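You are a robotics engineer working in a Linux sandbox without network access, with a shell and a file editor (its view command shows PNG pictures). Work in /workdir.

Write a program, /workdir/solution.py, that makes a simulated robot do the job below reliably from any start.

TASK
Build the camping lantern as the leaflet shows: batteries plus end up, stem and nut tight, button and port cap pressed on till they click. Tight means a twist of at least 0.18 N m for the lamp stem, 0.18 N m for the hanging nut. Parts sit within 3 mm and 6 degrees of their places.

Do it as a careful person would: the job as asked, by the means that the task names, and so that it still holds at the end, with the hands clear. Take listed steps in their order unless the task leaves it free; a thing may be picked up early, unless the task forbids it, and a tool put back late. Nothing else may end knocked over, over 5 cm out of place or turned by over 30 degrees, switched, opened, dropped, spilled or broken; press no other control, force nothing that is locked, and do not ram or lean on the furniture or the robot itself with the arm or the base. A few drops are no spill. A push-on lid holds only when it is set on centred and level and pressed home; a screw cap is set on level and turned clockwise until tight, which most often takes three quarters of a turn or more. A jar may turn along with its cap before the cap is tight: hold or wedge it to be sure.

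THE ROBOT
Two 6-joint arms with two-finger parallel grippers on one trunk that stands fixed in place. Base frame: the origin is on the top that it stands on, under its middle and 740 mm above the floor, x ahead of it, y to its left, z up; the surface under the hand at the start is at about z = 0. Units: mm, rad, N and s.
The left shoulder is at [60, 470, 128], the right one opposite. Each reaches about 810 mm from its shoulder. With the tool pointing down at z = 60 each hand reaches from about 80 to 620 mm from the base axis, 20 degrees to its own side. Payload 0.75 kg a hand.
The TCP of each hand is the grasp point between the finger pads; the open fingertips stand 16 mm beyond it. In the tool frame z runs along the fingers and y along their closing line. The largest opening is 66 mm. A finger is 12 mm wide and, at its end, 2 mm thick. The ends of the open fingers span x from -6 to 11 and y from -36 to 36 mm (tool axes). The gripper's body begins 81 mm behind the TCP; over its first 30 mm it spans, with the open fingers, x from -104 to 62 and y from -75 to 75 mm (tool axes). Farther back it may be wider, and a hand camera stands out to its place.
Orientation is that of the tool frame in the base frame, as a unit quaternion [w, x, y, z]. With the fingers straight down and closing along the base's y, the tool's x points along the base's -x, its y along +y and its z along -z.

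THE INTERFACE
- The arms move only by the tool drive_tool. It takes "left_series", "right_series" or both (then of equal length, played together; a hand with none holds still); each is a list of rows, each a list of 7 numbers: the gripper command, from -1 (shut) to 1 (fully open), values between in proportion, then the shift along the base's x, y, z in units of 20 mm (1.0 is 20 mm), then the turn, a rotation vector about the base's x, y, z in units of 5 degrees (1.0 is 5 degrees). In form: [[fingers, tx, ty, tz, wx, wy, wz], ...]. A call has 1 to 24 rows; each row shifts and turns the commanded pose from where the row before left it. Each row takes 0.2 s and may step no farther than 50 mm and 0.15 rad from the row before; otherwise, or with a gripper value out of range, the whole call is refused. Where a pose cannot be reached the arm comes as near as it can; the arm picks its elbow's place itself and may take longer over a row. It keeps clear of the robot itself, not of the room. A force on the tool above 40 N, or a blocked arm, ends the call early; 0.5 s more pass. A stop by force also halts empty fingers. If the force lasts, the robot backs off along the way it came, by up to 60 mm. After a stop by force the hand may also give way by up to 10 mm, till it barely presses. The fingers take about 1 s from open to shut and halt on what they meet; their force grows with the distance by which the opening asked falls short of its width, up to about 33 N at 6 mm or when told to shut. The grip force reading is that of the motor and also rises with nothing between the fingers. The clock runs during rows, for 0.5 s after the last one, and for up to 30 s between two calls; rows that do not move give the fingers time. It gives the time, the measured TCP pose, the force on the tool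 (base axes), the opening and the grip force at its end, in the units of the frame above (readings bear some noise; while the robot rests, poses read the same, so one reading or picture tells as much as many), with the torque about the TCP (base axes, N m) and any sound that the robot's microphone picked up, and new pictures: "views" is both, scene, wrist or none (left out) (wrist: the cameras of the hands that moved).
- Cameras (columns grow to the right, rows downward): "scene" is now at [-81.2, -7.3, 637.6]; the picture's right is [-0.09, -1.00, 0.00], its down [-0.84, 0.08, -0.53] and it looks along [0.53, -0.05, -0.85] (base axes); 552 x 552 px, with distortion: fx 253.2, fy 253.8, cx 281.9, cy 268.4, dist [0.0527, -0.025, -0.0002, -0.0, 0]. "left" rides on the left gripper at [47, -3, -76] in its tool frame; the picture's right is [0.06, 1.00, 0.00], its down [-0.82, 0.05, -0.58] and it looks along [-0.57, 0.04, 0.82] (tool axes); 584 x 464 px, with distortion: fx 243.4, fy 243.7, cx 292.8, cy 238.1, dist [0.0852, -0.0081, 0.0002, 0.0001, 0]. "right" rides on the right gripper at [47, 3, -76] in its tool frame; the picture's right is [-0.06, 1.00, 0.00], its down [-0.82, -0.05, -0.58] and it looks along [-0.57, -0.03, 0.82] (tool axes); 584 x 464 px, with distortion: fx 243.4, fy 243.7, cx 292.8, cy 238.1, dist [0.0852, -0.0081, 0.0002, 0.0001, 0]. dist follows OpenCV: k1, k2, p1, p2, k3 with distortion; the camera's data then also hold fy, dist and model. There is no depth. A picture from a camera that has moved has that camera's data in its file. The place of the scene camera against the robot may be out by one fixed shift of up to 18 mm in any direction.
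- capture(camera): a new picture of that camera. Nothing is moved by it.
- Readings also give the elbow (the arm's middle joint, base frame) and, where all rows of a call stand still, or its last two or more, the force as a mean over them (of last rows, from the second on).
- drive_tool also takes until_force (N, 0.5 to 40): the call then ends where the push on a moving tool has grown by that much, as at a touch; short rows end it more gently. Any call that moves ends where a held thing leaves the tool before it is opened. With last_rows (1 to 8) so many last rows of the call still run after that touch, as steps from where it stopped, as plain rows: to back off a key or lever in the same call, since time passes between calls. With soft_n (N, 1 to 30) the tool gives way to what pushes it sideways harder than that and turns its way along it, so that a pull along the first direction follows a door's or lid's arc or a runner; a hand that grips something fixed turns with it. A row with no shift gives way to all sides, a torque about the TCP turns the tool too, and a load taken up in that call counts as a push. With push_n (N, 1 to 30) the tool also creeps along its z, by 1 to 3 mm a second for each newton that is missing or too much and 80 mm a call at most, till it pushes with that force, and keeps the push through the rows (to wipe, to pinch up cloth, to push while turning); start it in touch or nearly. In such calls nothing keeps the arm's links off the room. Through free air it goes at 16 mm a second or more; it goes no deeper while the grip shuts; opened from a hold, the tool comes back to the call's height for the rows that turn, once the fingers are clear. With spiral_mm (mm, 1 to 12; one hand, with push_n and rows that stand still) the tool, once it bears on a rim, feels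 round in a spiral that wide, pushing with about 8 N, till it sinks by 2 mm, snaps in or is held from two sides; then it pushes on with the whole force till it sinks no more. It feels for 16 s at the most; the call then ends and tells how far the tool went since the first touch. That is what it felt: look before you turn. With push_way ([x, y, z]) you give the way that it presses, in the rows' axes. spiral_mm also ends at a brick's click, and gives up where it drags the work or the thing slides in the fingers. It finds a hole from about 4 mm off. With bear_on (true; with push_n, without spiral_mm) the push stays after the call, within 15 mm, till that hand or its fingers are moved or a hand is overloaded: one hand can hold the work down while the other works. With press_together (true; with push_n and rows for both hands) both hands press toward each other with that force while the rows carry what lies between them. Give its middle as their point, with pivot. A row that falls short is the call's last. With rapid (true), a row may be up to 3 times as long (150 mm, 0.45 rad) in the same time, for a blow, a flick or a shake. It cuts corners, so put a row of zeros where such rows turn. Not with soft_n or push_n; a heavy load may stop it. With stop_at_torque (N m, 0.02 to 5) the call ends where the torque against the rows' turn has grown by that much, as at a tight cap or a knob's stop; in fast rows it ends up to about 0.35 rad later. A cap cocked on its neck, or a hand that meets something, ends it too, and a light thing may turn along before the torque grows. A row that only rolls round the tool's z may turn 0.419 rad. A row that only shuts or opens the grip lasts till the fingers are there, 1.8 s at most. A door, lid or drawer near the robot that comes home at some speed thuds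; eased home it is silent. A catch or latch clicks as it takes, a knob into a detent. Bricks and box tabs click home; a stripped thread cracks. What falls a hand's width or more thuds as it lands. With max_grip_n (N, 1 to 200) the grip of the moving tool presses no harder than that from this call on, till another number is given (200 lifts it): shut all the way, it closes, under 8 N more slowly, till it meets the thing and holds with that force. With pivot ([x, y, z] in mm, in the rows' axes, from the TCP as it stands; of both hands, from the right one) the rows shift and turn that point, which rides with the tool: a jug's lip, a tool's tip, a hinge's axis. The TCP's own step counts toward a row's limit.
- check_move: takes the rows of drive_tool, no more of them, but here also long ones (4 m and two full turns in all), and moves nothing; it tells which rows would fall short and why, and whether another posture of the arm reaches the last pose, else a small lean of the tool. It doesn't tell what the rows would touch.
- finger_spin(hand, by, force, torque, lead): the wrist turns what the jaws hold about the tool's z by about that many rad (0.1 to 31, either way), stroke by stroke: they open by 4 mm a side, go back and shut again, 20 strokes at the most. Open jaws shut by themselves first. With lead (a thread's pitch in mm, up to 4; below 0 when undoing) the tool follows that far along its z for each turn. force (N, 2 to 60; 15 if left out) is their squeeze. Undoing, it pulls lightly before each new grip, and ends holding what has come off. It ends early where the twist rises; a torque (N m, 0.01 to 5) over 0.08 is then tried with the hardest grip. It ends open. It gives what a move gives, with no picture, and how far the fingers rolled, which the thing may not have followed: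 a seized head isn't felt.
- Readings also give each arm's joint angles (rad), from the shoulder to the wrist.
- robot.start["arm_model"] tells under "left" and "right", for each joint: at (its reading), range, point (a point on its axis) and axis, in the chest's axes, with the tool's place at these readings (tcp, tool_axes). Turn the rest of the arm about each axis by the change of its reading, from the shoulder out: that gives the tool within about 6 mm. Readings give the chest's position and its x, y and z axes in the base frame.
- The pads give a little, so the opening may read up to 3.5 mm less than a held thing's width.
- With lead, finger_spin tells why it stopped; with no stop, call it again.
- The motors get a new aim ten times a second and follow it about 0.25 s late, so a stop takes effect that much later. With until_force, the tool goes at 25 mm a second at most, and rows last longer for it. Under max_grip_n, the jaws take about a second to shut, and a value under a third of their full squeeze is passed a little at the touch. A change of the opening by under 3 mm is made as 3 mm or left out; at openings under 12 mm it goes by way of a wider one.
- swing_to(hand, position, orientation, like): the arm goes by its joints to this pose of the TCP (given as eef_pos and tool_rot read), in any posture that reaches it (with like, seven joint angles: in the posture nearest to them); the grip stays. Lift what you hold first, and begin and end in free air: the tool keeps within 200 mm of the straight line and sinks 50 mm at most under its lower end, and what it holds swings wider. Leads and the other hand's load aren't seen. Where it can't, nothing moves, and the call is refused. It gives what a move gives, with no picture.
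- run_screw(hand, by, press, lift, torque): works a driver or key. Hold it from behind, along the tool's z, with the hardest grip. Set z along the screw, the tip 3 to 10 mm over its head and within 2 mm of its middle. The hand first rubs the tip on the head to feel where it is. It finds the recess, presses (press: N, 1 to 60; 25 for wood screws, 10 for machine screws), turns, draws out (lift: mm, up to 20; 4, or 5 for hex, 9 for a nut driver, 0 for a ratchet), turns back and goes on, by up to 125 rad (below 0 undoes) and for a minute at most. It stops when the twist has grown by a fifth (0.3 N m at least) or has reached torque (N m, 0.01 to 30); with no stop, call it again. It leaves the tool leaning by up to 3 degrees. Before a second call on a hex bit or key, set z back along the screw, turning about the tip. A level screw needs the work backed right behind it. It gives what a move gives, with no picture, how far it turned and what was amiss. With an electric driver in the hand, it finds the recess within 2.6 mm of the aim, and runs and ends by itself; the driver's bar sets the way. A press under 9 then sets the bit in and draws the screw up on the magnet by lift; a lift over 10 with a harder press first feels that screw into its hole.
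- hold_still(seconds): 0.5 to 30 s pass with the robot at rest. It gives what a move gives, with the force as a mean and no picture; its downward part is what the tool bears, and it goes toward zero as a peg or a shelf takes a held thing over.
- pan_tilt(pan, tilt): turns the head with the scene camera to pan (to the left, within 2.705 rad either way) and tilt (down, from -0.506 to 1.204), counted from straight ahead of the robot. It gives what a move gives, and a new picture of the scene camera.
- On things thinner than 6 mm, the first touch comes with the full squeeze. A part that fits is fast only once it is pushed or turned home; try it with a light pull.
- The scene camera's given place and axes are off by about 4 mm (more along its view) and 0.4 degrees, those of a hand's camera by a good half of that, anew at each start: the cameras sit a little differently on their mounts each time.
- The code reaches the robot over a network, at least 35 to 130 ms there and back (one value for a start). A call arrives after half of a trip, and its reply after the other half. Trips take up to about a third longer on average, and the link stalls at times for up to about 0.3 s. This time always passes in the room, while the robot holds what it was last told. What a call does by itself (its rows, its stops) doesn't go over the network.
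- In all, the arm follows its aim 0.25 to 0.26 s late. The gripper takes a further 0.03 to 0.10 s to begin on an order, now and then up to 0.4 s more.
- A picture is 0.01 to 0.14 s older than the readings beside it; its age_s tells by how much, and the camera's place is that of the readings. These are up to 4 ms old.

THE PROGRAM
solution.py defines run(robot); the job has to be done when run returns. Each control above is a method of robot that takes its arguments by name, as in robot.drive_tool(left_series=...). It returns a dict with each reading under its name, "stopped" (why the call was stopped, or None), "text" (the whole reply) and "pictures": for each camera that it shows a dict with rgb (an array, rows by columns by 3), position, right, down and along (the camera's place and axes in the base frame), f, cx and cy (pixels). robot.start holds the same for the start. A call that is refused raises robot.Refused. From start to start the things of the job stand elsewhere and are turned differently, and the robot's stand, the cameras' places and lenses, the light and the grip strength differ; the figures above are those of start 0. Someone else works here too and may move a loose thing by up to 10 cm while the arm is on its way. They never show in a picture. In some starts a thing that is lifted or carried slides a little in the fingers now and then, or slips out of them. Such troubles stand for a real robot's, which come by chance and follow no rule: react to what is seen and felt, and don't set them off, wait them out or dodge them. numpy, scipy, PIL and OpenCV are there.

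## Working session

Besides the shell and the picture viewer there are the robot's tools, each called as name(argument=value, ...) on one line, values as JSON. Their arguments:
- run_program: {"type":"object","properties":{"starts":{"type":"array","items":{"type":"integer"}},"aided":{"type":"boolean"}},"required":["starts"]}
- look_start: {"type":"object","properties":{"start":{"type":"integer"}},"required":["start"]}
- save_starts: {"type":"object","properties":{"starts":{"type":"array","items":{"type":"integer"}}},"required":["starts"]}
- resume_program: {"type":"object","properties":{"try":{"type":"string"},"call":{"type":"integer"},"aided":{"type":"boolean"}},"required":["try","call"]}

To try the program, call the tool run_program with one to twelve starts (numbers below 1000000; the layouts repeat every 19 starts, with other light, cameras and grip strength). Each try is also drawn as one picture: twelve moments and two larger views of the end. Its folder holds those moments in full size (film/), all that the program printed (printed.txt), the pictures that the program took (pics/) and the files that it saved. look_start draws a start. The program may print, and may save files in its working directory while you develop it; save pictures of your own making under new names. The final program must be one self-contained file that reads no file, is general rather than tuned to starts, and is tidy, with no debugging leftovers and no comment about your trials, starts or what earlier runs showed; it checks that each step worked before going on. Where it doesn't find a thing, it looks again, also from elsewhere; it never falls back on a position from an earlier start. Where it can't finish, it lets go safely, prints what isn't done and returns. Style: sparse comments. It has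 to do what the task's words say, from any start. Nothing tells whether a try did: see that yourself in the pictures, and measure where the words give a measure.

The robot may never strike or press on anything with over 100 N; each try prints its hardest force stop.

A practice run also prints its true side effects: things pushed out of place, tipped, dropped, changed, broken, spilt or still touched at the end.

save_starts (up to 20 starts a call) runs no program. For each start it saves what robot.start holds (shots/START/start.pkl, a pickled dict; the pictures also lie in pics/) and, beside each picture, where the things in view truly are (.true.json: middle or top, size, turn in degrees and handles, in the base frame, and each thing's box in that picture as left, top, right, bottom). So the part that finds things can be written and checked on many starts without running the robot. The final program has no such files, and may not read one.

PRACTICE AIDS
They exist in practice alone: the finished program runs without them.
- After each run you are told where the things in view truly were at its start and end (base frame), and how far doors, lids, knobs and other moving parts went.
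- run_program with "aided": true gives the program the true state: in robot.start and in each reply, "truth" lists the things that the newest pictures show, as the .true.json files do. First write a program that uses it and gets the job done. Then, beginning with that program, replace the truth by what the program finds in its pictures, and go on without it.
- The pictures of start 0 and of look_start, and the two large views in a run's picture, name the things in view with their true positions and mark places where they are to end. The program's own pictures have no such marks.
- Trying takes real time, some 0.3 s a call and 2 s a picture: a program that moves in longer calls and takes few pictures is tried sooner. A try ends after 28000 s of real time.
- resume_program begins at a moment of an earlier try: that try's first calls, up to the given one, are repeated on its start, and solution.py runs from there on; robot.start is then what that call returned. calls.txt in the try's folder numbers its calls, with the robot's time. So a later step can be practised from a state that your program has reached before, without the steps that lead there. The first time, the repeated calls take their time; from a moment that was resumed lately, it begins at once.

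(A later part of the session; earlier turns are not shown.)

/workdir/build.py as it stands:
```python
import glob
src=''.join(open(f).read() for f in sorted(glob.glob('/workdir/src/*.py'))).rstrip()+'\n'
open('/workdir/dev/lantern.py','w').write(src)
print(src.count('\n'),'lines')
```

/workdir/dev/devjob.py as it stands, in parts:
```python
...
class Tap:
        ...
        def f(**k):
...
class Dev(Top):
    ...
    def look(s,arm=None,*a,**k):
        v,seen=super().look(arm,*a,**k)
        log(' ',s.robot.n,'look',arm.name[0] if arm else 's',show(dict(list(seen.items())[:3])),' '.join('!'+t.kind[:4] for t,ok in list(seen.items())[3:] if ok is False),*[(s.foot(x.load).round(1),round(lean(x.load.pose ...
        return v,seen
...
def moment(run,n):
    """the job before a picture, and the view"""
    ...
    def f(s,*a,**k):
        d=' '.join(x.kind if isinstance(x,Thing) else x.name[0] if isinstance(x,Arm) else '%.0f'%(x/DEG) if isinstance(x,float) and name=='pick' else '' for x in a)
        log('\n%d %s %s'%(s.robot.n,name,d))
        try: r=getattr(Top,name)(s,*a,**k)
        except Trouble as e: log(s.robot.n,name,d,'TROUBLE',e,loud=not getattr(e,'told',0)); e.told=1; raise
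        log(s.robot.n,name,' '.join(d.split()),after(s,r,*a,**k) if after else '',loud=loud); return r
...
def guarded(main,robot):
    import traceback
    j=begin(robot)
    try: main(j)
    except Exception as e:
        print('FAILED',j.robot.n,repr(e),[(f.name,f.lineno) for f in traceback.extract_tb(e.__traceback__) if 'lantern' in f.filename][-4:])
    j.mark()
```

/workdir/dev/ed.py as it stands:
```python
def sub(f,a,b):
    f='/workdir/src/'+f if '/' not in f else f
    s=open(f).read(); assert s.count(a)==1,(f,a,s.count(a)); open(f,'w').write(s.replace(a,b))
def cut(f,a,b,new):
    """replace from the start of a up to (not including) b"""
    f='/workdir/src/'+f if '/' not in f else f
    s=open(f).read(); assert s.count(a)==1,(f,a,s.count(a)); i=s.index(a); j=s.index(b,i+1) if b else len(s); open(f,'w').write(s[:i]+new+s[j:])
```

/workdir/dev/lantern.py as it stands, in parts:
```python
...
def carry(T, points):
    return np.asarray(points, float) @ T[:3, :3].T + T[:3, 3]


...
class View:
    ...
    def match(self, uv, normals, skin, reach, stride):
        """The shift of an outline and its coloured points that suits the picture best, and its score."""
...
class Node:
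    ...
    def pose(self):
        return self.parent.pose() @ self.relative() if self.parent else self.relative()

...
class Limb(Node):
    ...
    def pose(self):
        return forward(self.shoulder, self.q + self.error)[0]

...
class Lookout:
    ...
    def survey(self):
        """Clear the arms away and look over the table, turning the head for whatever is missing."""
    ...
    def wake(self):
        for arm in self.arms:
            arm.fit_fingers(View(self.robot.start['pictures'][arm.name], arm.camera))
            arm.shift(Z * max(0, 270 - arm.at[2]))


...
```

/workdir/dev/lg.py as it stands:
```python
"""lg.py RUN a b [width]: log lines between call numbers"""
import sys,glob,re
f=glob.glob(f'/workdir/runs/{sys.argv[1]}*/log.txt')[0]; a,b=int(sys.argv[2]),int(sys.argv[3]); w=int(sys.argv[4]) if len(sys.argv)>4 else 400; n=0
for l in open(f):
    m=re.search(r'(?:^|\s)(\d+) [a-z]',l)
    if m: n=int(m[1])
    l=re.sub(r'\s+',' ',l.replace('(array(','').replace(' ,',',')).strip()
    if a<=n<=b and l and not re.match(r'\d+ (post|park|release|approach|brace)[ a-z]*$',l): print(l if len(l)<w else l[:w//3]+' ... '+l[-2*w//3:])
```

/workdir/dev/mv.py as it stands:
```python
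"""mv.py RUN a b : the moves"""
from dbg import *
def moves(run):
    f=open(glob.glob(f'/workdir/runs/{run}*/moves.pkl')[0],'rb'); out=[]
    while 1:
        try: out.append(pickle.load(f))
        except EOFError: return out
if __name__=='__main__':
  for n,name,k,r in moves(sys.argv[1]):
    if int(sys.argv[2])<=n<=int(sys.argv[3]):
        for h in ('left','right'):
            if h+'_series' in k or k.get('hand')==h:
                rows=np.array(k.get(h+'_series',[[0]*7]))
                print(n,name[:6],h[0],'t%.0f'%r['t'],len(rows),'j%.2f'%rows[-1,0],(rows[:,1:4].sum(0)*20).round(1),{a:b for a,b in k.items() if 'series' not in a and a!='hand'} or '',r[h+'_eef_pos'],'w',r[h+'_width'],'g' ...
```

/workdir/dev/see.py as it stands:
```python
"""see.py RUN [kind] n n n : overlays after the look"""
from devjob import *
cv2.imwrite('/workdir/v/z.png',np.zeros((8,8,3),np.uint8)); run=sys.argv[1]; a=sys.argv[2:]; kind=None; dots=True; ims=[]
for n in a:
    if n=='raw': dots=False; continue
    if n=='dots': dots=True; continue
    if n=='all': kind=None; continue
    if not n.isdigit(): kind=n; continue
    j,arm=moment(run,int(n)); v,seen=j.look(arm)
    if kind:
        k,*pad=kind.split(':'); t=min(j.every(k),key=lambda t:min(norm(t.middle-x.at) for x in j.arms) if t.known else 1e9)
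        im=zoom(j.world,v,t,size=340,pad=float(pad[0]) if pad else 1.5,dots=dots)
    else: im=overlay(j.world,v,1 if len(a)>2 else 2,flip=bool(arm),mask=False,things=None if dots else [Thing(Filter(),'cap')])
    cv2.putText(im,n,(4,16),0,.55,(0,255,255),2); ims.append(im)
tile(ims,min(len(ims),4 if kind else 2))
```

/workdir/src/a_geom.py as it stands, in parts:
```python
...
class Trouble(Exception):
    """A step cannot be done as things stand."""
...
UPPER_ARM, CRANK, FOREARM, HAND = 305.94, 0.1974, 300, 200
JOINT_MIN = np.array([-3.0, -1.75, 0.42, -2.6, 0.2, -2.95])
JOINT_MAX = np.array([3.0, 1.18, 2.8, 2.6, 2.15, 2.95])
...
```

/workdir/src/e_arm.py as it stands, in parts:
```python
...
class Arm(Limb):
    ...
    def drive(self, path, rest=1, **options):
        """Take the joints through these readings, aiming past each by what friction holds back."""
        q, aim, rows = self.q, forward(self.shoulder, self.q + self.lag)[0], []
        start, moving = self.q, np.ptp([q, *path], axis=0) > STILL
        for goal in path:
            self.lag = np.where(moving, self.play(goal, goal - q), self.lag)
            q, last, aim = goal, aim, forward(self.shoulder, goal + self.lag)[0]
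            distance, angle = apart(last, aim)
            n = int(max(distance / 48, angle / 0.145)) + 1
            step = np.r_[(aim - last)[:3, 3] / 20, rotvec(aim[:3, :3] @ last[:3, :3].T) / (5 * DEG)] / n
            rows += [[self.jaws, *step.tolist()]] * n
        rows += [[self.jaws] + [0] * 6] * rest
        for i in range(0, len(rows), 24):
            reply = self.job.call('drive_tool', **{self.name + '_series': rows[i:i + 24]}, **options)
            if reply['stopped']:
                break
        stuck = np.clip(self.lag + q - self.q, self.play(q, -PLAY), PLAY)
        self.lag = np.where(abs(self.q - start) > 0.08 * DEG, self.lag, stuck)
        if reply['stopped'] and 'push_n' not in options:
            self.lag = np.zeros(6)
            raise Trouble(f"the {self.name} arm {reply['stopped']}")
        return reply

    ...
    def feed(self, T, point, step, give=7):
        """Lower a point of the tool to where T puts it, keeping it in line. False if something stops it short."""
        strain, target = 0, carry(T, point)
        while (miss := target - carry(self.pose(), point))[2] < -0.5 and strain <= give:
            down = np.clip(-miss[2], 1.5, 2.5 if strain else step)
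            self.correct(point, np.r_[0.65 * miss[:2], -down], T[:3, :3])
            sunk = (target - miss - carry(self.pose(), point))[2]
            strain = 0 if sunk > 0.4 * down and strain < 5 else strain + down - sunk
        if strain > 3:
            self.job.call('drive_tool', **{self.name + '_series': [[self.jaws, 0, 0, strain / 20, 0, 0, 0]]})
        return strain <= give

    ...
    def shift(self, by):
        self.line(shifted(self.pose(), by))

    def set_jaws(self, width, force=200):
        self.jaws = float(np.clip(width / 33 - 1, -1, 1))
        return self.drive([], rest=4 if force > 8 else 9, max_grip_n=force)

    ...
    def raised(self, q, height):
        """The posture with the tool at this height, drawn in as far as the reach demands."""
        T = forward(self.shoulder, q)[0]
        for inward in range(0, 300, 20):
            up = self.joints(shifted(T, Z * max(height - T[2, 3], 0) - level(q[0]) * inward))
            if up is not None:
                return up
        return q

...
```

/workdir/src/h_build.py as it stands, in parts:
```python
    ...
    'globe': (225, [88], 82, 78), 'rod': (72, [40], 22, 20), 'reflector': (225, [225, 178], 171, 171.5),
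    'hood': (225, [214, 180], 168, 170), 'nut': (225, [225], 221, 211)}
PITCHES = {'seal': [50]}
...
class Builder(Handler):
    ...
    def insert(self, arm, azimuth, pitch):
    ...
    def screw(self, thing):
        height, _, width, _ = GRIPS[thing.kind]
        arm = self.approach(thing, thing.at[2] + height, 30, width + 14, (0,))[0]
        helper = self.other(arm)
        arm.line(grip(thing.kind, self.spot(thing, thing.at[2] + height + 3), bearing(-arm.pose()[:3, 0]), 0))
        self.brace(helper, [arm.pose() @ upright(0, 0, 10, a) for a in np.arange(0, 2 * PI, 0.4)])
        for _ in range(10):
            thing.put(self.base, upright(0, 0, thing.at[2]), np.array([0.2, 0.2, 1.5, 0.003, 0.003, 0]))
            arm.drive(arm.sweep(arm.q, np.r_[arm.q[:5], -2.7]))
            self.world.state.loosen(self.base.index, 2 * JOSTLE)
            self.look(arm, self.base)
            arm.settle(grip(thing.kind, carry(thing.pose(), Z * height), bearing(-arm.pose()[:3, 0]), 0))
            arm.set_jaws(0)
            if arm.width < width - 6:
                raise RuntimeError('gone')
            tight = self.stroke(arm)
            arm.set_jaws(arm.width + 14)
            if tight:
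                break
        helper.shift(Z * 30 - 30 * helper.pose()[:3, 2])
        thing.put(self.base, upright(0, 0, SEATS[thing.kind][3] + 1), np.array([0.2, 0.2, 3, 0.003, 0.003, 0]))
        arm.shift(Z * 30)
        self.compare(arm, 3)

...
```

```bash
cd /workdir/dev; python - <<'E'
from mv import *
for n,name,k,r in moves('034'):
    if n in (610,):
        print(r['text']); print(np.array(k['left_series']).round(2)); print([a for a in r])
import re,collections,glob
c=collections.Counter()
for run in ('029','033','034'):
  for n,name,k,r in moves(run):
    for l in r['text'].split('\n'):
        if not re.match(r'(t|left_|right_|chest|head|stops so far)',l): c[re.sub(r'[-\d.]+','#',l)[:300]]+=1
for a,b in c.items(): print(b,a)
E
```

```text
t: 1139.5
left_eef_pos: [337.6, 40.0, 252.7]
left_tool_rot: [0.005, 0.486, 0.874, 0.005]
left_ft_force: [2.5, -4.0, -7.4]
left_torque: [-0.28, -0.08, -0.04]
left_width: 28.8
left_finger_force: 33.0
left_joint angles: [1.004, 0.791, 0.0, 0.236, -0.017, 2.114, -0.021]
left_elbow: [197.0, 254.8, 296.9]
left hand out of reach, approached as far as the arm can: row 6 (row 6: the arm is stretched; short by 30.0 mm and 0.0 rad)
right_eef_pos: [119.9, -47.9, 222.1]
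right_tool_rot: [0.465, -0.217, 0.845, 0.154]
right_ft_force: [1.4, -6.3, 1.0]
right_torque: [-0.15, 0.06, -0.27]
right_width: 66.1
right_finger_force: 0.1
right_joint angles: [1.819, -0.003, 0.0, 1.922, -1.114, 1.126, 1.789]
right_elbow: [45.9, -412.9, 427.9]
left joints allow a turn about the tool's z of: [2.967, -2.967]
chest position: [0.1, 0.0, 128.0]
chest axes: [[1.0, 0.0, 0.0], [0.0, 1.0, 0.0], [0.0, 0.0, 1.0]]
head pan, tilt: [-0.002, 1.051]
[[-1.   -0.18  0.21  1.3  -0.11 -0.07 -0.01]
 [-1.   -0.18  0.21  1.3  -0.11 -0.07 -0.01]
 [-1.   -0.39  0.61  1.9   0.    0.    0.01]
 [-1.   -0.38  0.78  1.85  0.    0.01  0.05]
 [-1.   -0.62  0.77  1.79  0.    0.01 -0.03]
 [-1.   -0.6   0.93  1.71  0.    0.01  0.01]
 [-1.   -1.16 -0.65 -0.12  0.02  0.07 -0.57]
 [-1.   -1.18 -0.53  0.02 -0.01  0.01 -0.59]
 [-1.   -1.21 -0.46  0.01 -0.01  0.01 -0.59]
 [-1.   -1.23 -0.39  0.01 -0.01  0.01 -0.59]
 [-1.   -1.24 -0.32  0.   -0.01  0.01 -0.59]
 [-1.    0.09 -0.17 -0.34  0.12 -0.   -0.02]
 [-1.    0.    0.    0.    0.    0.    0.  ]]
['stopped', 'text', 't', 'left_eef_pos', 'left_tool_rot', 'left_ft_force', 'left_torque', 'left_width', 'left_finger_force', 'left_joint angles', 'left_elbow', 'left hand out of reach, approached as far as the arm can', 'right_eef_pos', 'right_tool_rot', 'right_ft_force', 'right_torque', 'right_width', 'right_finger_force', 'right_joint angles', 'right_elbow', "left joints allow a turn about the tool's z of", 'chest position', 'chest axes', 'head pan, tilt']
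1148 left joints allow a turn about the tool's z of: [#, #]
482 right joints allow a turn about the tool's z of: [#, #]
5 stopped in row # (left hand): the torque grew by the amount asked; the commanded pose is now the measured one
3 stopped in row # (right hand): it sank and bears again, or is held from two sides; the commanded pose is now the measured one
1 stopped in row # (left hand): it sank and bears again, or is held from two sides; the commanded pose is now the measured one
1 left hand out of reach, approached as far as the arm can: row # (row #: the arm is stretched; short by # mm and # rad)
1 left hand out of reach, approached as far as the arm can: row # (row #: joint # at its end (# is at the shoulder); short by # mm and # rad)
1 stopped in row # (left hand): the arm was blocked; the commanded pose is now the measured one
```

```bash
cd /workdir/dev; python lg.py 034 790 915 700 | tail -32; python - <<'E'
from devjob import *
import glob
ns=sorted(int(f[-8:-4]) for f in glob.glob('/workdir/runs/034*/st/*.pkl'))
for n in ns[-13:]:
    j,a=moment('034',n); j.look(a,j.base); print(n,j.base.at.round(1),round(j.base.yaw/DEG,1),[carry(inv(j.base.pose())@x.pose(),(5,0,16)).round(1) for x in j.arms])
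E
```

```text
[-39.7 0.05 z239.0][74.8 0.00 z237.9][149.1 0.04 z237.5] 802 look l hood:0.82,1 !nut
[-39.4 0.08 z239.6][75.2 0.06 z239.2][149.6 0.03 z238.7] 814 look l hood:0.82,0 !nut
[-40.0 -0.01 z238.0][74.3 0.03 z237.4][154.7 0.04 z236.9] 829 look l hood:0.83,1 !nut
[-40.2 -0.01 z239.3][74.3 0.01 z238.6][154.4 0.03 z238.3] 840 look l hood:0.87,1 !nut
[-40.2 0.05 z239.3][74.8 0.09 z238.9][149.1 0.02 z238.1] 852 look l hood:0.77,0 !nut
[-40.3 0.02 z237.9][74.2 0.04 z237.2][154.5 0.05 z236.3] 863 look l hood:0.81,1 !nut
[-40.2 0.02 z240.2][74.3 0.04 z239.6][154.4 0.09 z238.9] 878 look l hood:0.88,8 !nut
883 drive_tool stopped: stopped in row 3 (left hand): the torque grew by the amount asked; the
[-140.2 -0.18S z240.2][-140.4 -0.05 z240.2][-140.2 0.16 z240.2][-139.6 0.19 z240.2][-138.6 0.18 z240.2][-137.9 0.18 z240.2][-136.9 0.18 z240.2][-136.1 0.18 z240.2][-135.3 0.20 z240.2][-134.8 0.18 z240.2][-133.5 0.15 z240.2][-133.0 0.19 z240.2][-132.1 0.19 z240.2][-130.9 0.12 z240.2][-130.2 0.14 z240.2][-129.2 0.18 z240.2][-128.4 0.14 z240.2][-127.5 0.17 z240.2][-126.6 0.22 z240.2][-125.7 0.21 z240.2][-125.3 0.19 z240.2] 904 drive_tool stopped: stopped in row 15 (left hand): the torque grew by the amount asked; th
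[-43.9 -0.25S z239.0][-44.0 -0.03 z239.0][-44.0 0.06 z239.0][-43.8 0.18 z239.0][-43.5 0.26 z239.0][-43.0 0.33 z239.0] 913 look l base:0.96,0 hood:0.79,3
914 look r base:0.50,2 hood:0.84,0 cove:0.67,1 !rod
914 install nut [ -0.1 0. 211.3] tilt 0.0
772 [207.4  10.8  -0. ] -56.5 [array([-57.3,  20.5, 218.7]), array([ -2.6,   4. , 254.3])]
778 [207.4  11.7  -0. ] -56.6 [array([ -5.3,   0.8, 261.5]), array([  2.6, -86. , 243.5])]
779 [207.6  11.7  -0. ] -56.6 [array([ -5.3,   0.8, 261.5]), array([  2.5, -86.3, 244. ])]
788 [208.1  11.5  -0. ] -56.8 [array([  1.9,  -4.6, 223.9]), array([ -4.8, -55.8,  41.7])]
802 [208.1  12.   -0. ] -56.6 [array([ -0.6,  -3.6, 216.2]), array([ -5.1, -55.3,  41.5])]
814 [208.3  12.2  -0. ] -56.6 [array([  4.1,  -3.7, 211.6]), array([ -5.3, -55.5,  41.5])]
829 [208.2  13.6  -0. ] -56.3 [array([  0.8,  -2. , 213.7]), array([ -4.7, -55.8,  41.6])]
840 [208.9  12.5  -0. ] -56.7 [array([  2.2,  -3.9, 212.1]), array([ -5.8, -55.6,  41.6])]
852 [208.6  12.2  -0. ] -56.7 [array([  3. ,  -1.6, 210.8]), array([ -6. , -55.2,  41.6])]
863 [208.9  12.3  -0. ] -56.8 [array([  3.5,  -2.3, 212.6]), array([ -5.9, -55.4,  41.4])]
878 [212.9  10.5  -0. ] -58.0 [array([ -2.4,  -6.8, 216.5]), array([ -6. , -55.6,  41.5])]
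913 [213.6   9.   -0. ] -56.6 [array([ -4.9,  -2.5, 245.2]), array([  6.1, -86.8,  70.6])]
914 [213.5   8.9  -0. ] -56.5 [array([ -4.9,  -2.5, 245.3]), array([  5.6, -85.6,  71.1])]
```

```bash
cd /workdir/dev; cat surv.py survall.py dbg.py; ls ../runs | tail -30; ls ../runs/007_start3
```

```text
from dbg import *
class Replay:
    def __init__(s,log): s.log=log; s.start=log[0][2]; s.i=0
    def __getattr__(s,n):
        def f(**k):
            s.i+=1; assert s.log[s.i][0]==n,(n,s.log[s.i][0]); return s.log[s.i][2]
        return f
def setup(run):
    log=loadlog(run); r=Replay(log); j=Lookout(r)
    r.i=[n for n,_,_ in log].index('pan_tilt')-1
    j.turn_head(0); return j,j.picture()
from devjob import *
from surv import setup
ims=[]
for d in sorted(sum([glob.glob(f'/workdir/runs/{r}_start*') for r in sys.argv[1:]],[])):
    s=int(d.split('start')[1])
    if os.path.exists(d+'/log.pkl'): j,v=setup(d.split('/')[-1])
    else: j,_=moment(d.split('/')[-1],0); v=j.picture()
    tr=sum([json.load(open(f))['things'] for f in glob.glob(f'/workdir/shots/{s%19}/pics/*.true.json')],[]); bad=[]
    for t in j.things:
        t.known or j.find(v,t); key={'diffuser':'tube','reflector':'disc'}.get(t.kind,t.kind); c=[x['centre'] for x in tr if x['name'].endswith(key)]
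        if c and t.known and (e:=norm(np.array(c)-t.middle,axis=1).min())>22:
            bad.append((t.kind,round(e)))
            if t.kind!='rod': ims.append(zoom(j.world,v,t.parent or t,size=300,pad=1.5))
    print(s,'BAD',bad,[t.kind for t in j.things if not t.known],[(t.kind,round(float(t.score),2)) for t in j.things if getattr(t,"score",1)<.6 or t.kind=="globe"],[(t.at[:2]-x["centre"][:2]).round() for t in j.every("globe") for x in tr if x["name"].endswith("globe")][:1])
if ims: tile(ims,4)
import sys,glob,pickle,json
from lantern import *
np.set_printoptions(suppress=True,linewidth=220,precision=2,legacy='1.25')
def loadlog(run): return pickle.load(open(glob.glob(f'/workdir/runs/{run}*')[0]+'/log.pkl','rb'))
def overlay(world,view,z=2,things=None,flip=True,mask=True):
    im=np.clip(view.rgb[...,::-1],0,255).astype(np.uint8).copy()
    if mask: im[view.usable==0]=(im[view.usable==0]*.7+(50,0,0)).astype(np.uint8)
    im=cv2.resize(im,None,fx=z,fy=z,interpolation=cv2.INTER_CUBIC)
    for t in (things or world.things):
        if t.known:
            p,_=world.outline(view,t,t.pose())
            for u in view.project(carry(t.pose(),p)): cv2.circle(im,tuple(np.round(((u+.5)*z-.5)*8).astype(int)),6,(255,0,255),-1,cv2.LINE_AA,3)
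    return np.ascontiguousarray(im[::-1,::-1]) if flip else im
def tile(ims,cols,f='/workdir/v/z.png'):
    h=max(i.shape[0] for i in ims); w=max(i.shape[1] for i in ims)
    ims=[cv2.copyMakeBorder(i,0,h-i.shape[0],0,w-i.shape[1],0) for i in ims]
    while len(ims)%cols: ims.append(ims[0]*0)
    cv2.imwrite(f,np.vstack([np.hstack(ims[i:i+cols]) for i in range(0,len(ims),cols)]))
def zoom(world,view,t,size=440,pad=1.15,dots=True):
    uv=view.project(carry(t.pose(),t.shape.cloud)); c=(uv.max(0)+uv.min(0))/2; h=(uv.max(0)-uv.min(0)).max()/2*pad+3; z=size/2/h
    s=1 if view.camera.parent is None else -1
    M=np.array([[s*z,0,size/2-s*z*c[0]],[0,s*z,size/2-s*z*c[1]]])
    im=cv2.warpAffine((255*(np.clip(view.rgb[...,::-1],0,255)/255)**.8).astype(np.uint8),M,(size,size),flags=cv2.INTER_CUBIC)
    if dots:
        p,_=world.outline(view,t,t.pose())
        for u in view.project(carry(t.pose(),p))@M[:,:2].T+M[:,2]: cv2.circle(im,tuple(np.round(u*8).astype(int)),8,(255,0,255),-1,cv2.LINE_AA,3)
    return im
def plot(panels,f='/workdir/v/z.png',w=1200,h=190):
    out=[]; cols=[(200,0,0),(0,0,220),(0,150,0),(0,0,0),(200,0,200),(0,160,200)]
    for ys in panels:
        im=np.full((h,w,3),255,np.uint8); lo=min(np.min(y) for y in ys); hi=max(np.max(y) for y in ys)+1e-6; n=max(len(y) for y in ys)
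        st=10**np.floor(np.log10((hi-lo)/1.5)); 
        for g in np.arange(np.ceil(lo/st),hi/st)*st:
            v=int(h-8-(g-lo)/(hi-lo)*(h-16)); cv2.line(im,(40,v),(w,v),(225,225,225)); cv2.putText(im,'%g'%round(g,3),(0,v+3),0,.35,(0,0,0))
        for y,c in zip(ys,cols):
            p=np.c_[45+np.arange(len(y))*(w-50)/n,h-8-(np.array(y)-lo)/(hi-lo)*(h-16)].astype(np.int32); cv2.polylines(im,[p],False,c,1,cv2.LINE_AA)
            for q in p: cv2.circle(im,tuple(map(int,q)),2,c,-1)
        im[-1]=0; out.append(im)
    cv2.imwrite(f,np.vstack(out))
def scatter(sets,lim,size=400):
    im=np.full((size,size,3),255,np.uint8); cols=[(200,0,0),(0,0,220),(0,150,0)]
    for g in np.arange(-4,4.1,.25):
        u=int(size/2+g/lim*size/2); c=(0,0,0) if g==0 else (190,)*3 if g%1==0 else (232,)*3; cv2.line(im,(u,0),(u,size),c); cv2.line(im,(0,u),(size,u),c)
    cv2.line(im,(0,size),(size,0),(150,)*3)
    for (x,y),c in zip(sets,cols):
        for a,b in zip(x,y): cv2.circle(im,(int(size/2+a/lim*size/2),int(size/2-b/lim*size/2)),2,c,-1)
    return im
007_start8
007_start9
008_start1
009_start1
010_start1
011_start1
012_start1
013_start1
014_start1
015_start1
016_start1
017_start1
018_start1
019_start1
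020_start1
021_start1
022_start20
022_start39
023_start20
024_start20
025_start20
026_start20
027_start20
028_start20
029_start20
030_start20
031_start20
032_start20
033_start20
034_start20
calls.txt
film.png
log.pkl
printed.txt
solution.py
survey.png
```

```bash
cd /workdir/runs/034_start20; ls . film; tail -c 1500 printed.txt; tail -5 calls.txt; cd ../../dev; python mv.py 034 860 912 T | cut -c1-230 | awk 'NR<28 || NR>38'
```

```text
.:
calls.txt
film
film.png
log.txt
mark914.pkl
moves.pkl
pics
printed.txt
solution.py
st

film:
00_0s.png
01_65s.png
02_111s.png
03_224s.png
04_439s.png
05_586s.png
06_765s.png
07_920s.png
08_1164s.png
09_1462s.png
10_1623s.png
11_1808s.png
the first touch: [0.8, 0.4, -0.4]
stem 92.4 True [-0.5  0.3 92.4] 0.3
  210 drive_tool stopped: stopped in row 17 (left hand): the torque grew by the amount asked; th
stem [-0.1  0.  88.6]
seal 85.4 True [-0.3  0.1 85.6] 1.0
diffuser 89.6 True [-1.5  0.5 88.3] 0.9
globe 78.6 False [ 0.   0.  78.6] 0.0
rod 19.4 True [ 0.6 -0.3 25.7] 2.1
rod 20.3 True [ 0.1 -0.2 20. ] 1.8
rod 22.1 True [-0.1 -0.1 21.4] 0.5
rod 22.1 True [ 0.2  0.1 20.3] 2.3
  617 drive_tool the left tool went since the first touch: [0.0, 0.9, -1.3]
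  623 drive_tool stopped: stopped in row 4 (left hand): the arm was blocked; the commanded pose 
623 install reflector TROUBLE the left arm stopped in row 4 (left hand): the arm was blocked; the commanded pose is now the measured one
reflector 170.8 True [ -0.    0.5 171.5] 1.1
  720 drive_tool stopped: stopped in row 4 (right hand): it sank and bears again, or is held fro the right tool went since the first touch: [-1.3, 1.4, -6.1]
  724 drive_tool the right tool went since the first touch: [-0.1, 0.1, -3.5]
hood 172.0 True [  0.1  -0.4 171.5] 0.2
  767 drive_tool stopped: stopped in row 4 (right hand): it sank and bears again, or is held fro the right tool went since the first touch: [-0.1, -2.6, -6.7]
nut 218.1 True [  0.5  -0.3 217.8] 0.7
  883 drive_tool stopped: stopped in row 3 (left hand): the torque grew by the amount asked; the
  904 drive_tool stopped: stopped in row 15 (left hand): the torque grew by the amount asked; th
nut [ -0.1   0.  211.3]
MARK 914 
910 1804.4 s drive_tool
911 1806.4 s drive_tool
912 1808.0 s drive_tool
913 1808.1 s capture
914 1808.3 s capture
860 drive_ l t1702 24 j0.39 [0. 0. 0.]  [212.5, 11.2, 221.5] w 45.9 g 0.0 F [7.7, -22.8, 7.5] T [0.32, 0.07, 0.02]  
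861 drive_ l t1707 24 j0.39 [0. 0. 0.]  [211.4, 13.8, 231.1] w 45.9 g 0.0 F [-6.6, 17.8, -8.8] T [-0.22, -0.12, -0.03]  
862 drive_ l t1709 3 j0.39 [0. 0. 0.]  [210.9, 12.9, 231.1] w 45.9 g 0.0 F [-0.3, 2.6, -0.7] T [-0.01, -0.12, -0.03]  
864 drive_ l t1710 4 j0.39 [-2.1 -0.2  8.1]  [208.9, 13.5, 235.4] w 45.9 g 0.0 F [-4.6, 11.9, -8.9] T [-0.19, 0.06, -0.09]  
865 drive_ l t1712 4 j0.39 [2.6 0.4 4.7]  [208.8, 13.8, 240.7] w 45.9 g 0.1 F [-2.5, 6.3, -4.4] T [0.01, 0.04, 0.02]  
866 drive_ l t1713 4 j0.39 [ 0.9 -0.4  1.1]  [211.7, 11.8, 242.4] w 45.9 g 0.1 F [3.1, -9.1, 5.9] T [0.3, -0.03, 0.04]  
867 drive_ l t1714 4 j0.39 [-2.8  0.3 -0. ]  [211.2, 11.9, 242.6] w 45.9 g 0.2 F [3.7, -8.6, 3.5] T [-0.25, -0.18, 0.01]  
868 drive_ l t1716 4 j0.39 [-0.7  0.9 -0. ]  [210.5, 14.5, 242.6] w 45.9 g 0.2 F [-1.1, 3.5, -4.1] T [-0.28, 0.0, -0.03]  
869 drive_ l t1717 4 j0.39 [ 0.1 -2.1  0.1]  [210.7, 13.4, 243.5] w 45.9 g 0.1 F [2.0, -3.7, 2.1] T [0.26, 0.12, -0.04]  
870 drive_ l t1719 4 j-1.00 [0. 0. 0.] {'max_grip_n': 200} [209.4, 12.3, 243.6] w 31.1 g 32.8 F [5.9, -17.6, 14.1] T [0.38, 0.28, -0.01]  
871 drive_ l t1728 23 j-1.00 [0. 0. 0.] {'stop_at_torque': 0.1, 'push_n': 3} [208.4, 14.3, 242.8] w 31.1 g 33.1 F [2.7, -8.9, 22.5] T [0.44, 0.2, 0.02]  
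872 drive_ l t1733 23 j-1.00 [0. 0. 0.] {'stop_at_torque': 0.1, 'push_n': 3} [210.5, 14.2, 242.2] w 30.8 g 33.4 F [3.3, -6.1, 14.3] T [0.12, 0.18, 0.04]  
873 drive_ l t1739 17 j-1.00 [0. 0. 0.] {'stop_at_torque': 0.1, 'push_n': 3} [210.3, 13.0, 241.5] w 30.8 g 33.2 F [-2.3, 6.1, 5.0] T [-0.21, -0.2, 0.09]  
874 drive_ l t1741 4 j0.36 [0. 0. 0.] {'max_grip_n': 200} [210.5, 13.5, 241.5] w 44.8 g 0.1 F [-4.4, 13.9, -7.7] T [-0.28, -0.01, -0.05]  
875 drive_ l t1746 24 j0.36 [0. 0. 0.]  [228.2, 23.4, 230.4] w 44.2 g 0.1 F [5.6, 1.4, 7.6] T [0.31, 0.27, -0.38]  
876 drive_ l t1752 24 j0.36 [0. 0. 0.]  [208.6, 12.8, 235.0] w 45.1 g 1.0 F [-4.6, 16.1, -8.8] T [-0.29, -0.06, -0.03]  
877 drive_ l t1753 3 j0.36 [0. 0. 0.]  [208.6, 12.9, 235.4] w 45.1 g 0.1 F [-4.6, 14.1, -8.6] T [-0.2, -0.24, -0.02]  
879 drive_ l t1755 4 j0.36 [ 5.4 -1.   5.2]  [213.3, 11.7, 240.4] w 44.8 g 0.0 F [-6.5, 18.4, -9.6] T [-0.22, -0.18, 0.04]  
880 drive_ l t1756 4 j0.36 [ 1.2 -0.5  1.4]  [214.1, 12.0, 240.3] w 44.8 g 0.0 F [-5.8, 15.3, -8.1] T [-0.04, -0.14, 0.03]  
881 drive_ l t1758 4 j0.36 [ 0.7 -0.7  1.5]  [214.4, 10.5, 243.0] w 44.8 g 0.1 F [-6.6, 18.4, -9.9] T [-0.24, -0.06, 0.04]  
882 drive_ l t1759 4 j-1.00 [0. 0. 0.] {'max_grip_n': 200} [214.5, 9.9, 243.1] w 31.6 g 32.7 F [-0.2, -2.6, 4.2] T [-0.04, 0.03, 0.03]  
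883 drive_ l t1761 23 j-1.00 [0. 0. 0.] {'stop_at_torque': 0.1, 'push_n': 3} [214.5, 10.1, 243.0] w 31.6 g 33.3 F [-2.1, 5.8, -2.9] T [-0.39, 0.04, -0.19] stopped in row 3 (left hand): the torque grew by the amount  
884 drive_ l t1762 4 j-1.00 [0. 0. 0.]  [214.5, 10.1, 243.0] w 31.6 g 32.8 F [-5.1, 13.8, -8.4] T [-0.3, 0.03, -0.05]  
885 drive_ l t1764 4 j-1.00 [0. 0. 0.]  [214.5, 10.1, 243.0] w 31.6 g 32.9 F [-6.0, 12.5, -2.4] T [-0.28, 0.0, 0.16]  
886 drive_ l t1765 4 j-1.00 [0. 0. 0.]  [214.4, 10.1, 243.0] w 31.6 g 33.1 F [-0.3, -0.3, 0.1] T [-0.18, 0.15, 0.18]  
887 drive_ l t1766 4 j-1.00 [0. 0. 0.]  [214.4, 10.1, 243.0] w 31.6 g 33.4 F [-0.5, -0.6, 0.6] T [-0.14, 0.21, 0.17]  
888 drive_ l t1768 4 j-1.00 [0. 0. 0.]  [214.4, 10.1, 243.0] w 31.6 g 33.0 F [-0.6, -0.5, -0.4] T [-0.16, 0.18, 0.17]  
900 drive_ l t1784 4 j-1.00 [0. 0. 0.]  [214.3, 10.2, 243.0] w 31.4 g 32.8 F [-3.0, 8.5, 0.3] T [-0.24, -0.02, 0.17]  
901 drive_ l t1786 4 j-1.00 [0. 0. 0.]  [214.2, 10.2, 243.0] w 31.4 g 32.4 F [-2.8, 7.9, 0.8] T [-0.12, 0.06, 0.22]  
902 drive_ l t1787 4 j-1.00 [0. 0. 0.]  [214.2, 10.2, 243.0] w 31.4 g 33.0 F [-4.8, 12.9, -2.8] T [-0.21, -0.02, 0.21]  
903 drive_ l t1789 4 j-1.00 [0. 0. 0.]  [214.2, 10.2, 243.0] w 31.4 g 33.7 F [-5.0, 13.5, -3.5] T [-0.22, 0.02, 0.19]  
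904 drive_ l t1796 23 j-1.00 [0. 0. 0.] {'stop_at_torque': 0.1, 'push_n': 3} [214.1, 10.9, 241.7] w 31.1 g 32.7 F [5.5, -14.8, 13.0] T [0.59, 0.12, -0.25] stopped in row 15 (left hand): the torque grew by the amount 
905 drive_ l t1797 4 j-1.00 [0. 0. 0.]  [214.1, 10.9, 241.7] w 31.1 g 33.1 F [4.9, -14.0, 11.9] T [0.48, 0.08, -0.04]  
906 drive_ l t1799 4 j-1.00 [0. 0. 0.]  [214.1, 10.9, 241.7] w 31.1 g 32.9 F [3.7, -11.6, 11.3] T [0.44, 0.05, 0.05]  
907 drive_ l t1800 4 j-1.00 [0. 0. 0.]  [214.1, 10.9, 241.7] w 31.1 g 32.9 F [4.6, -16.0, 12.6] T [0.46, 0.12, 0.17]  
908 drive_ l t1801 4 j-1.00 [0. 0. 0.]  [214.1, 10.9, 241.7] w 31.1 g 32.9 F [3.0, -10.4, 8.4] T [0.34, 0.02, 0.26]  
909 drive_ l t1803 4 j-1.00 [0. 0. 0.]  [214.1, 10.9, 241.7] w 31.1 g 32.8 F [3.3, -9.7, 7.7] T [0.4, 0.01, 0.33]  
910 drive_ l t1804 4 j0.37 [0. 0. 0.] {'max_grip_n': 200} [214.2, 10.0, 241.4] w 45.1 g 0.1 F [4.2, -12.9, 8.0] T [0.29, 0.04, 0.02]  
911 drive_ r t1806 6 j-1.00 [-14.1 -22.6  50.8]  [136.2, -50.8, 81.3] w 0.0 g 25.0 F [1.5, 9.2, -6.1] T [0.04, 0.13, 0.27]  
912 drive_ l t1808 5 j0.37 [ 0.1 -0.4 20.9]  [214.4, 10.9, 263.5] w 45.1 g 0.1 F [-6.8, 20.1, -12.1] T [-0.27, -0.07, 0.01]  
```

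```bash
cd /workdir/dev; python - <<'E'
from devjob import *
import glob
ns=sorted(int(f[-8:-4]) for f in glob.glob('/workdir/runs/034*/st/*.pkl'))
for n in ns[5::14]:
    j,a=moment('034',n); print(n,j.base.at.round(1),round(j.base.yaw/DEG,1))
E
python see.py 034 dots 863 878 913 914
```

```text
21 [201.7  -1.3  -0. ] -43.1
80 [197.9   0.9  -0. ] -43.0
146 [205.6  13.4  -0. ] -41.0
260 [204.7   9.8  -0. ] -43.8
337 [207.5  12.7  -0. ] -51.5
414 [207.1  12.9  -0. ] -51.4
471 [208.4  12.7  -0. ] -52.6
523 [207.   13.2  -0. ] -51.5
590 [207.5  12.5  -0. ] -51.1
635 [208.6  12.6  -0. ] -50.6
695 [206.9  11.2  -0. ] -51.1
771 [207.1  11.2  -0. ] -56.3
```

View /workdir/v/z.png

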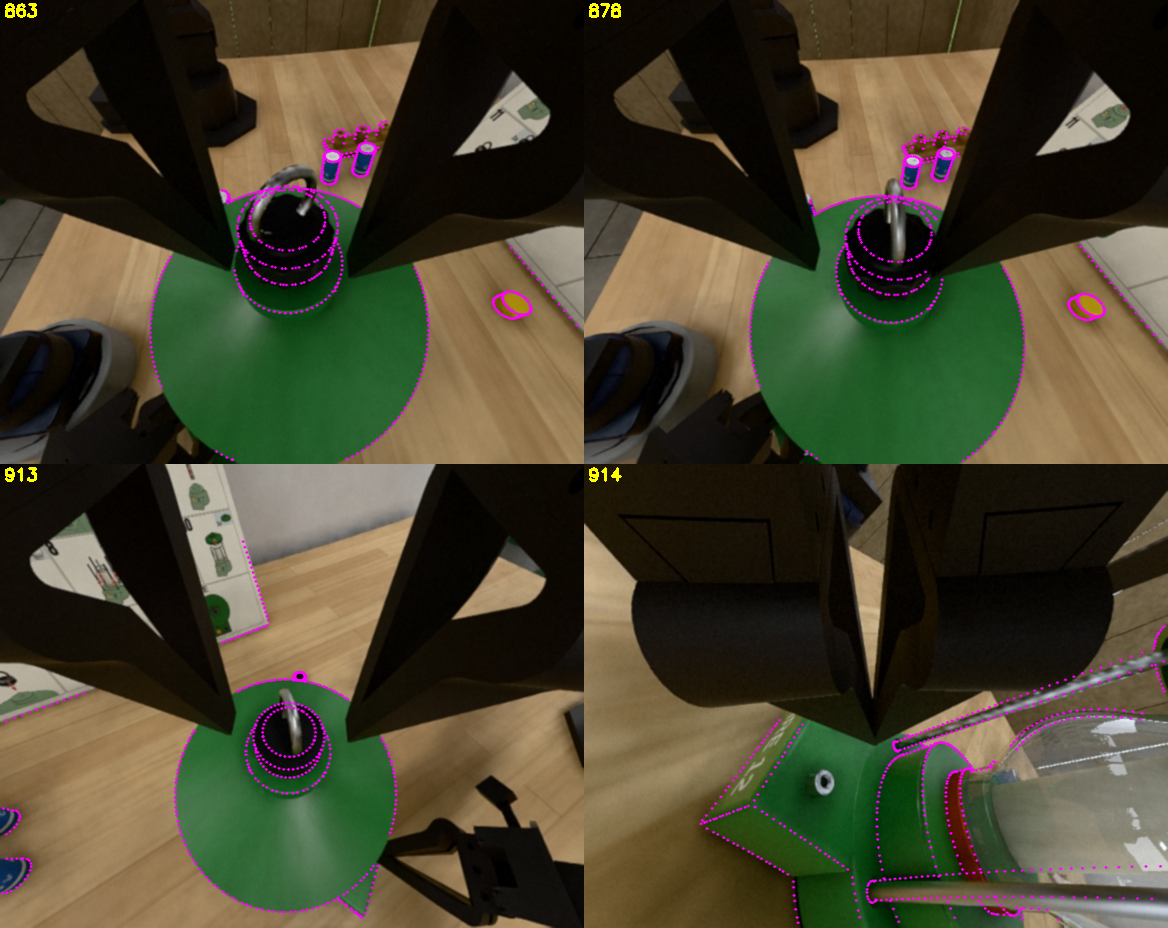

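```bash
cd /workdir/dev; python - <<'E'
from ed import *
sub('a_geom.py',"[-3.0, -1.75, 0.42,","[-3.0, -1.75, 0.46,")
sub('e_arm.py',"""            if reply['stopped']:
                break
        stuck""","""            if 'out of reach' in reply['text']:
                self.lag = np.zeros(6)
                raise Trouble(f'the {self.name} arm fell short')
            if reply['stopped']:
                break
        stuck""")
sub('e_arm.py',"""            if up is not None:
                return up""","""            if up is not None and up[2] >= min(q[2] - 0.01, 0.75):
                return up""")
sub('e_arm.py',"""            down = np.clip(-miss[2]""","""            if norm(miss[:2]) > 25:
                raise Trouble(f'the {self.name} hand is far off its line')
            down = np.clip(-miss[2]""")
sub('h_build.py',"'hood': (225, [214, 180], 168, 170)","'hood': (225, [214, 180], 171.5, 172)")
sub('h_build.py',"""            arm.set_jaws(arm.width + 14)
            if tight:""","""            arm.set_jaws(arm.width + 14)
            arm.shift(Z * 12)
            if tight:""")
E
cd ..; python build.py; cat > solution.py <<'E'
import sys; sys.path.insert(0,'/workdir/dev')
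from devjob import *
def main(j):
    j.wake(); j.survey()
    print([t.kind for t in j.things if not t.known])
def run(robot): guarded(main,robot)
E
```

```text
1554 lines
```

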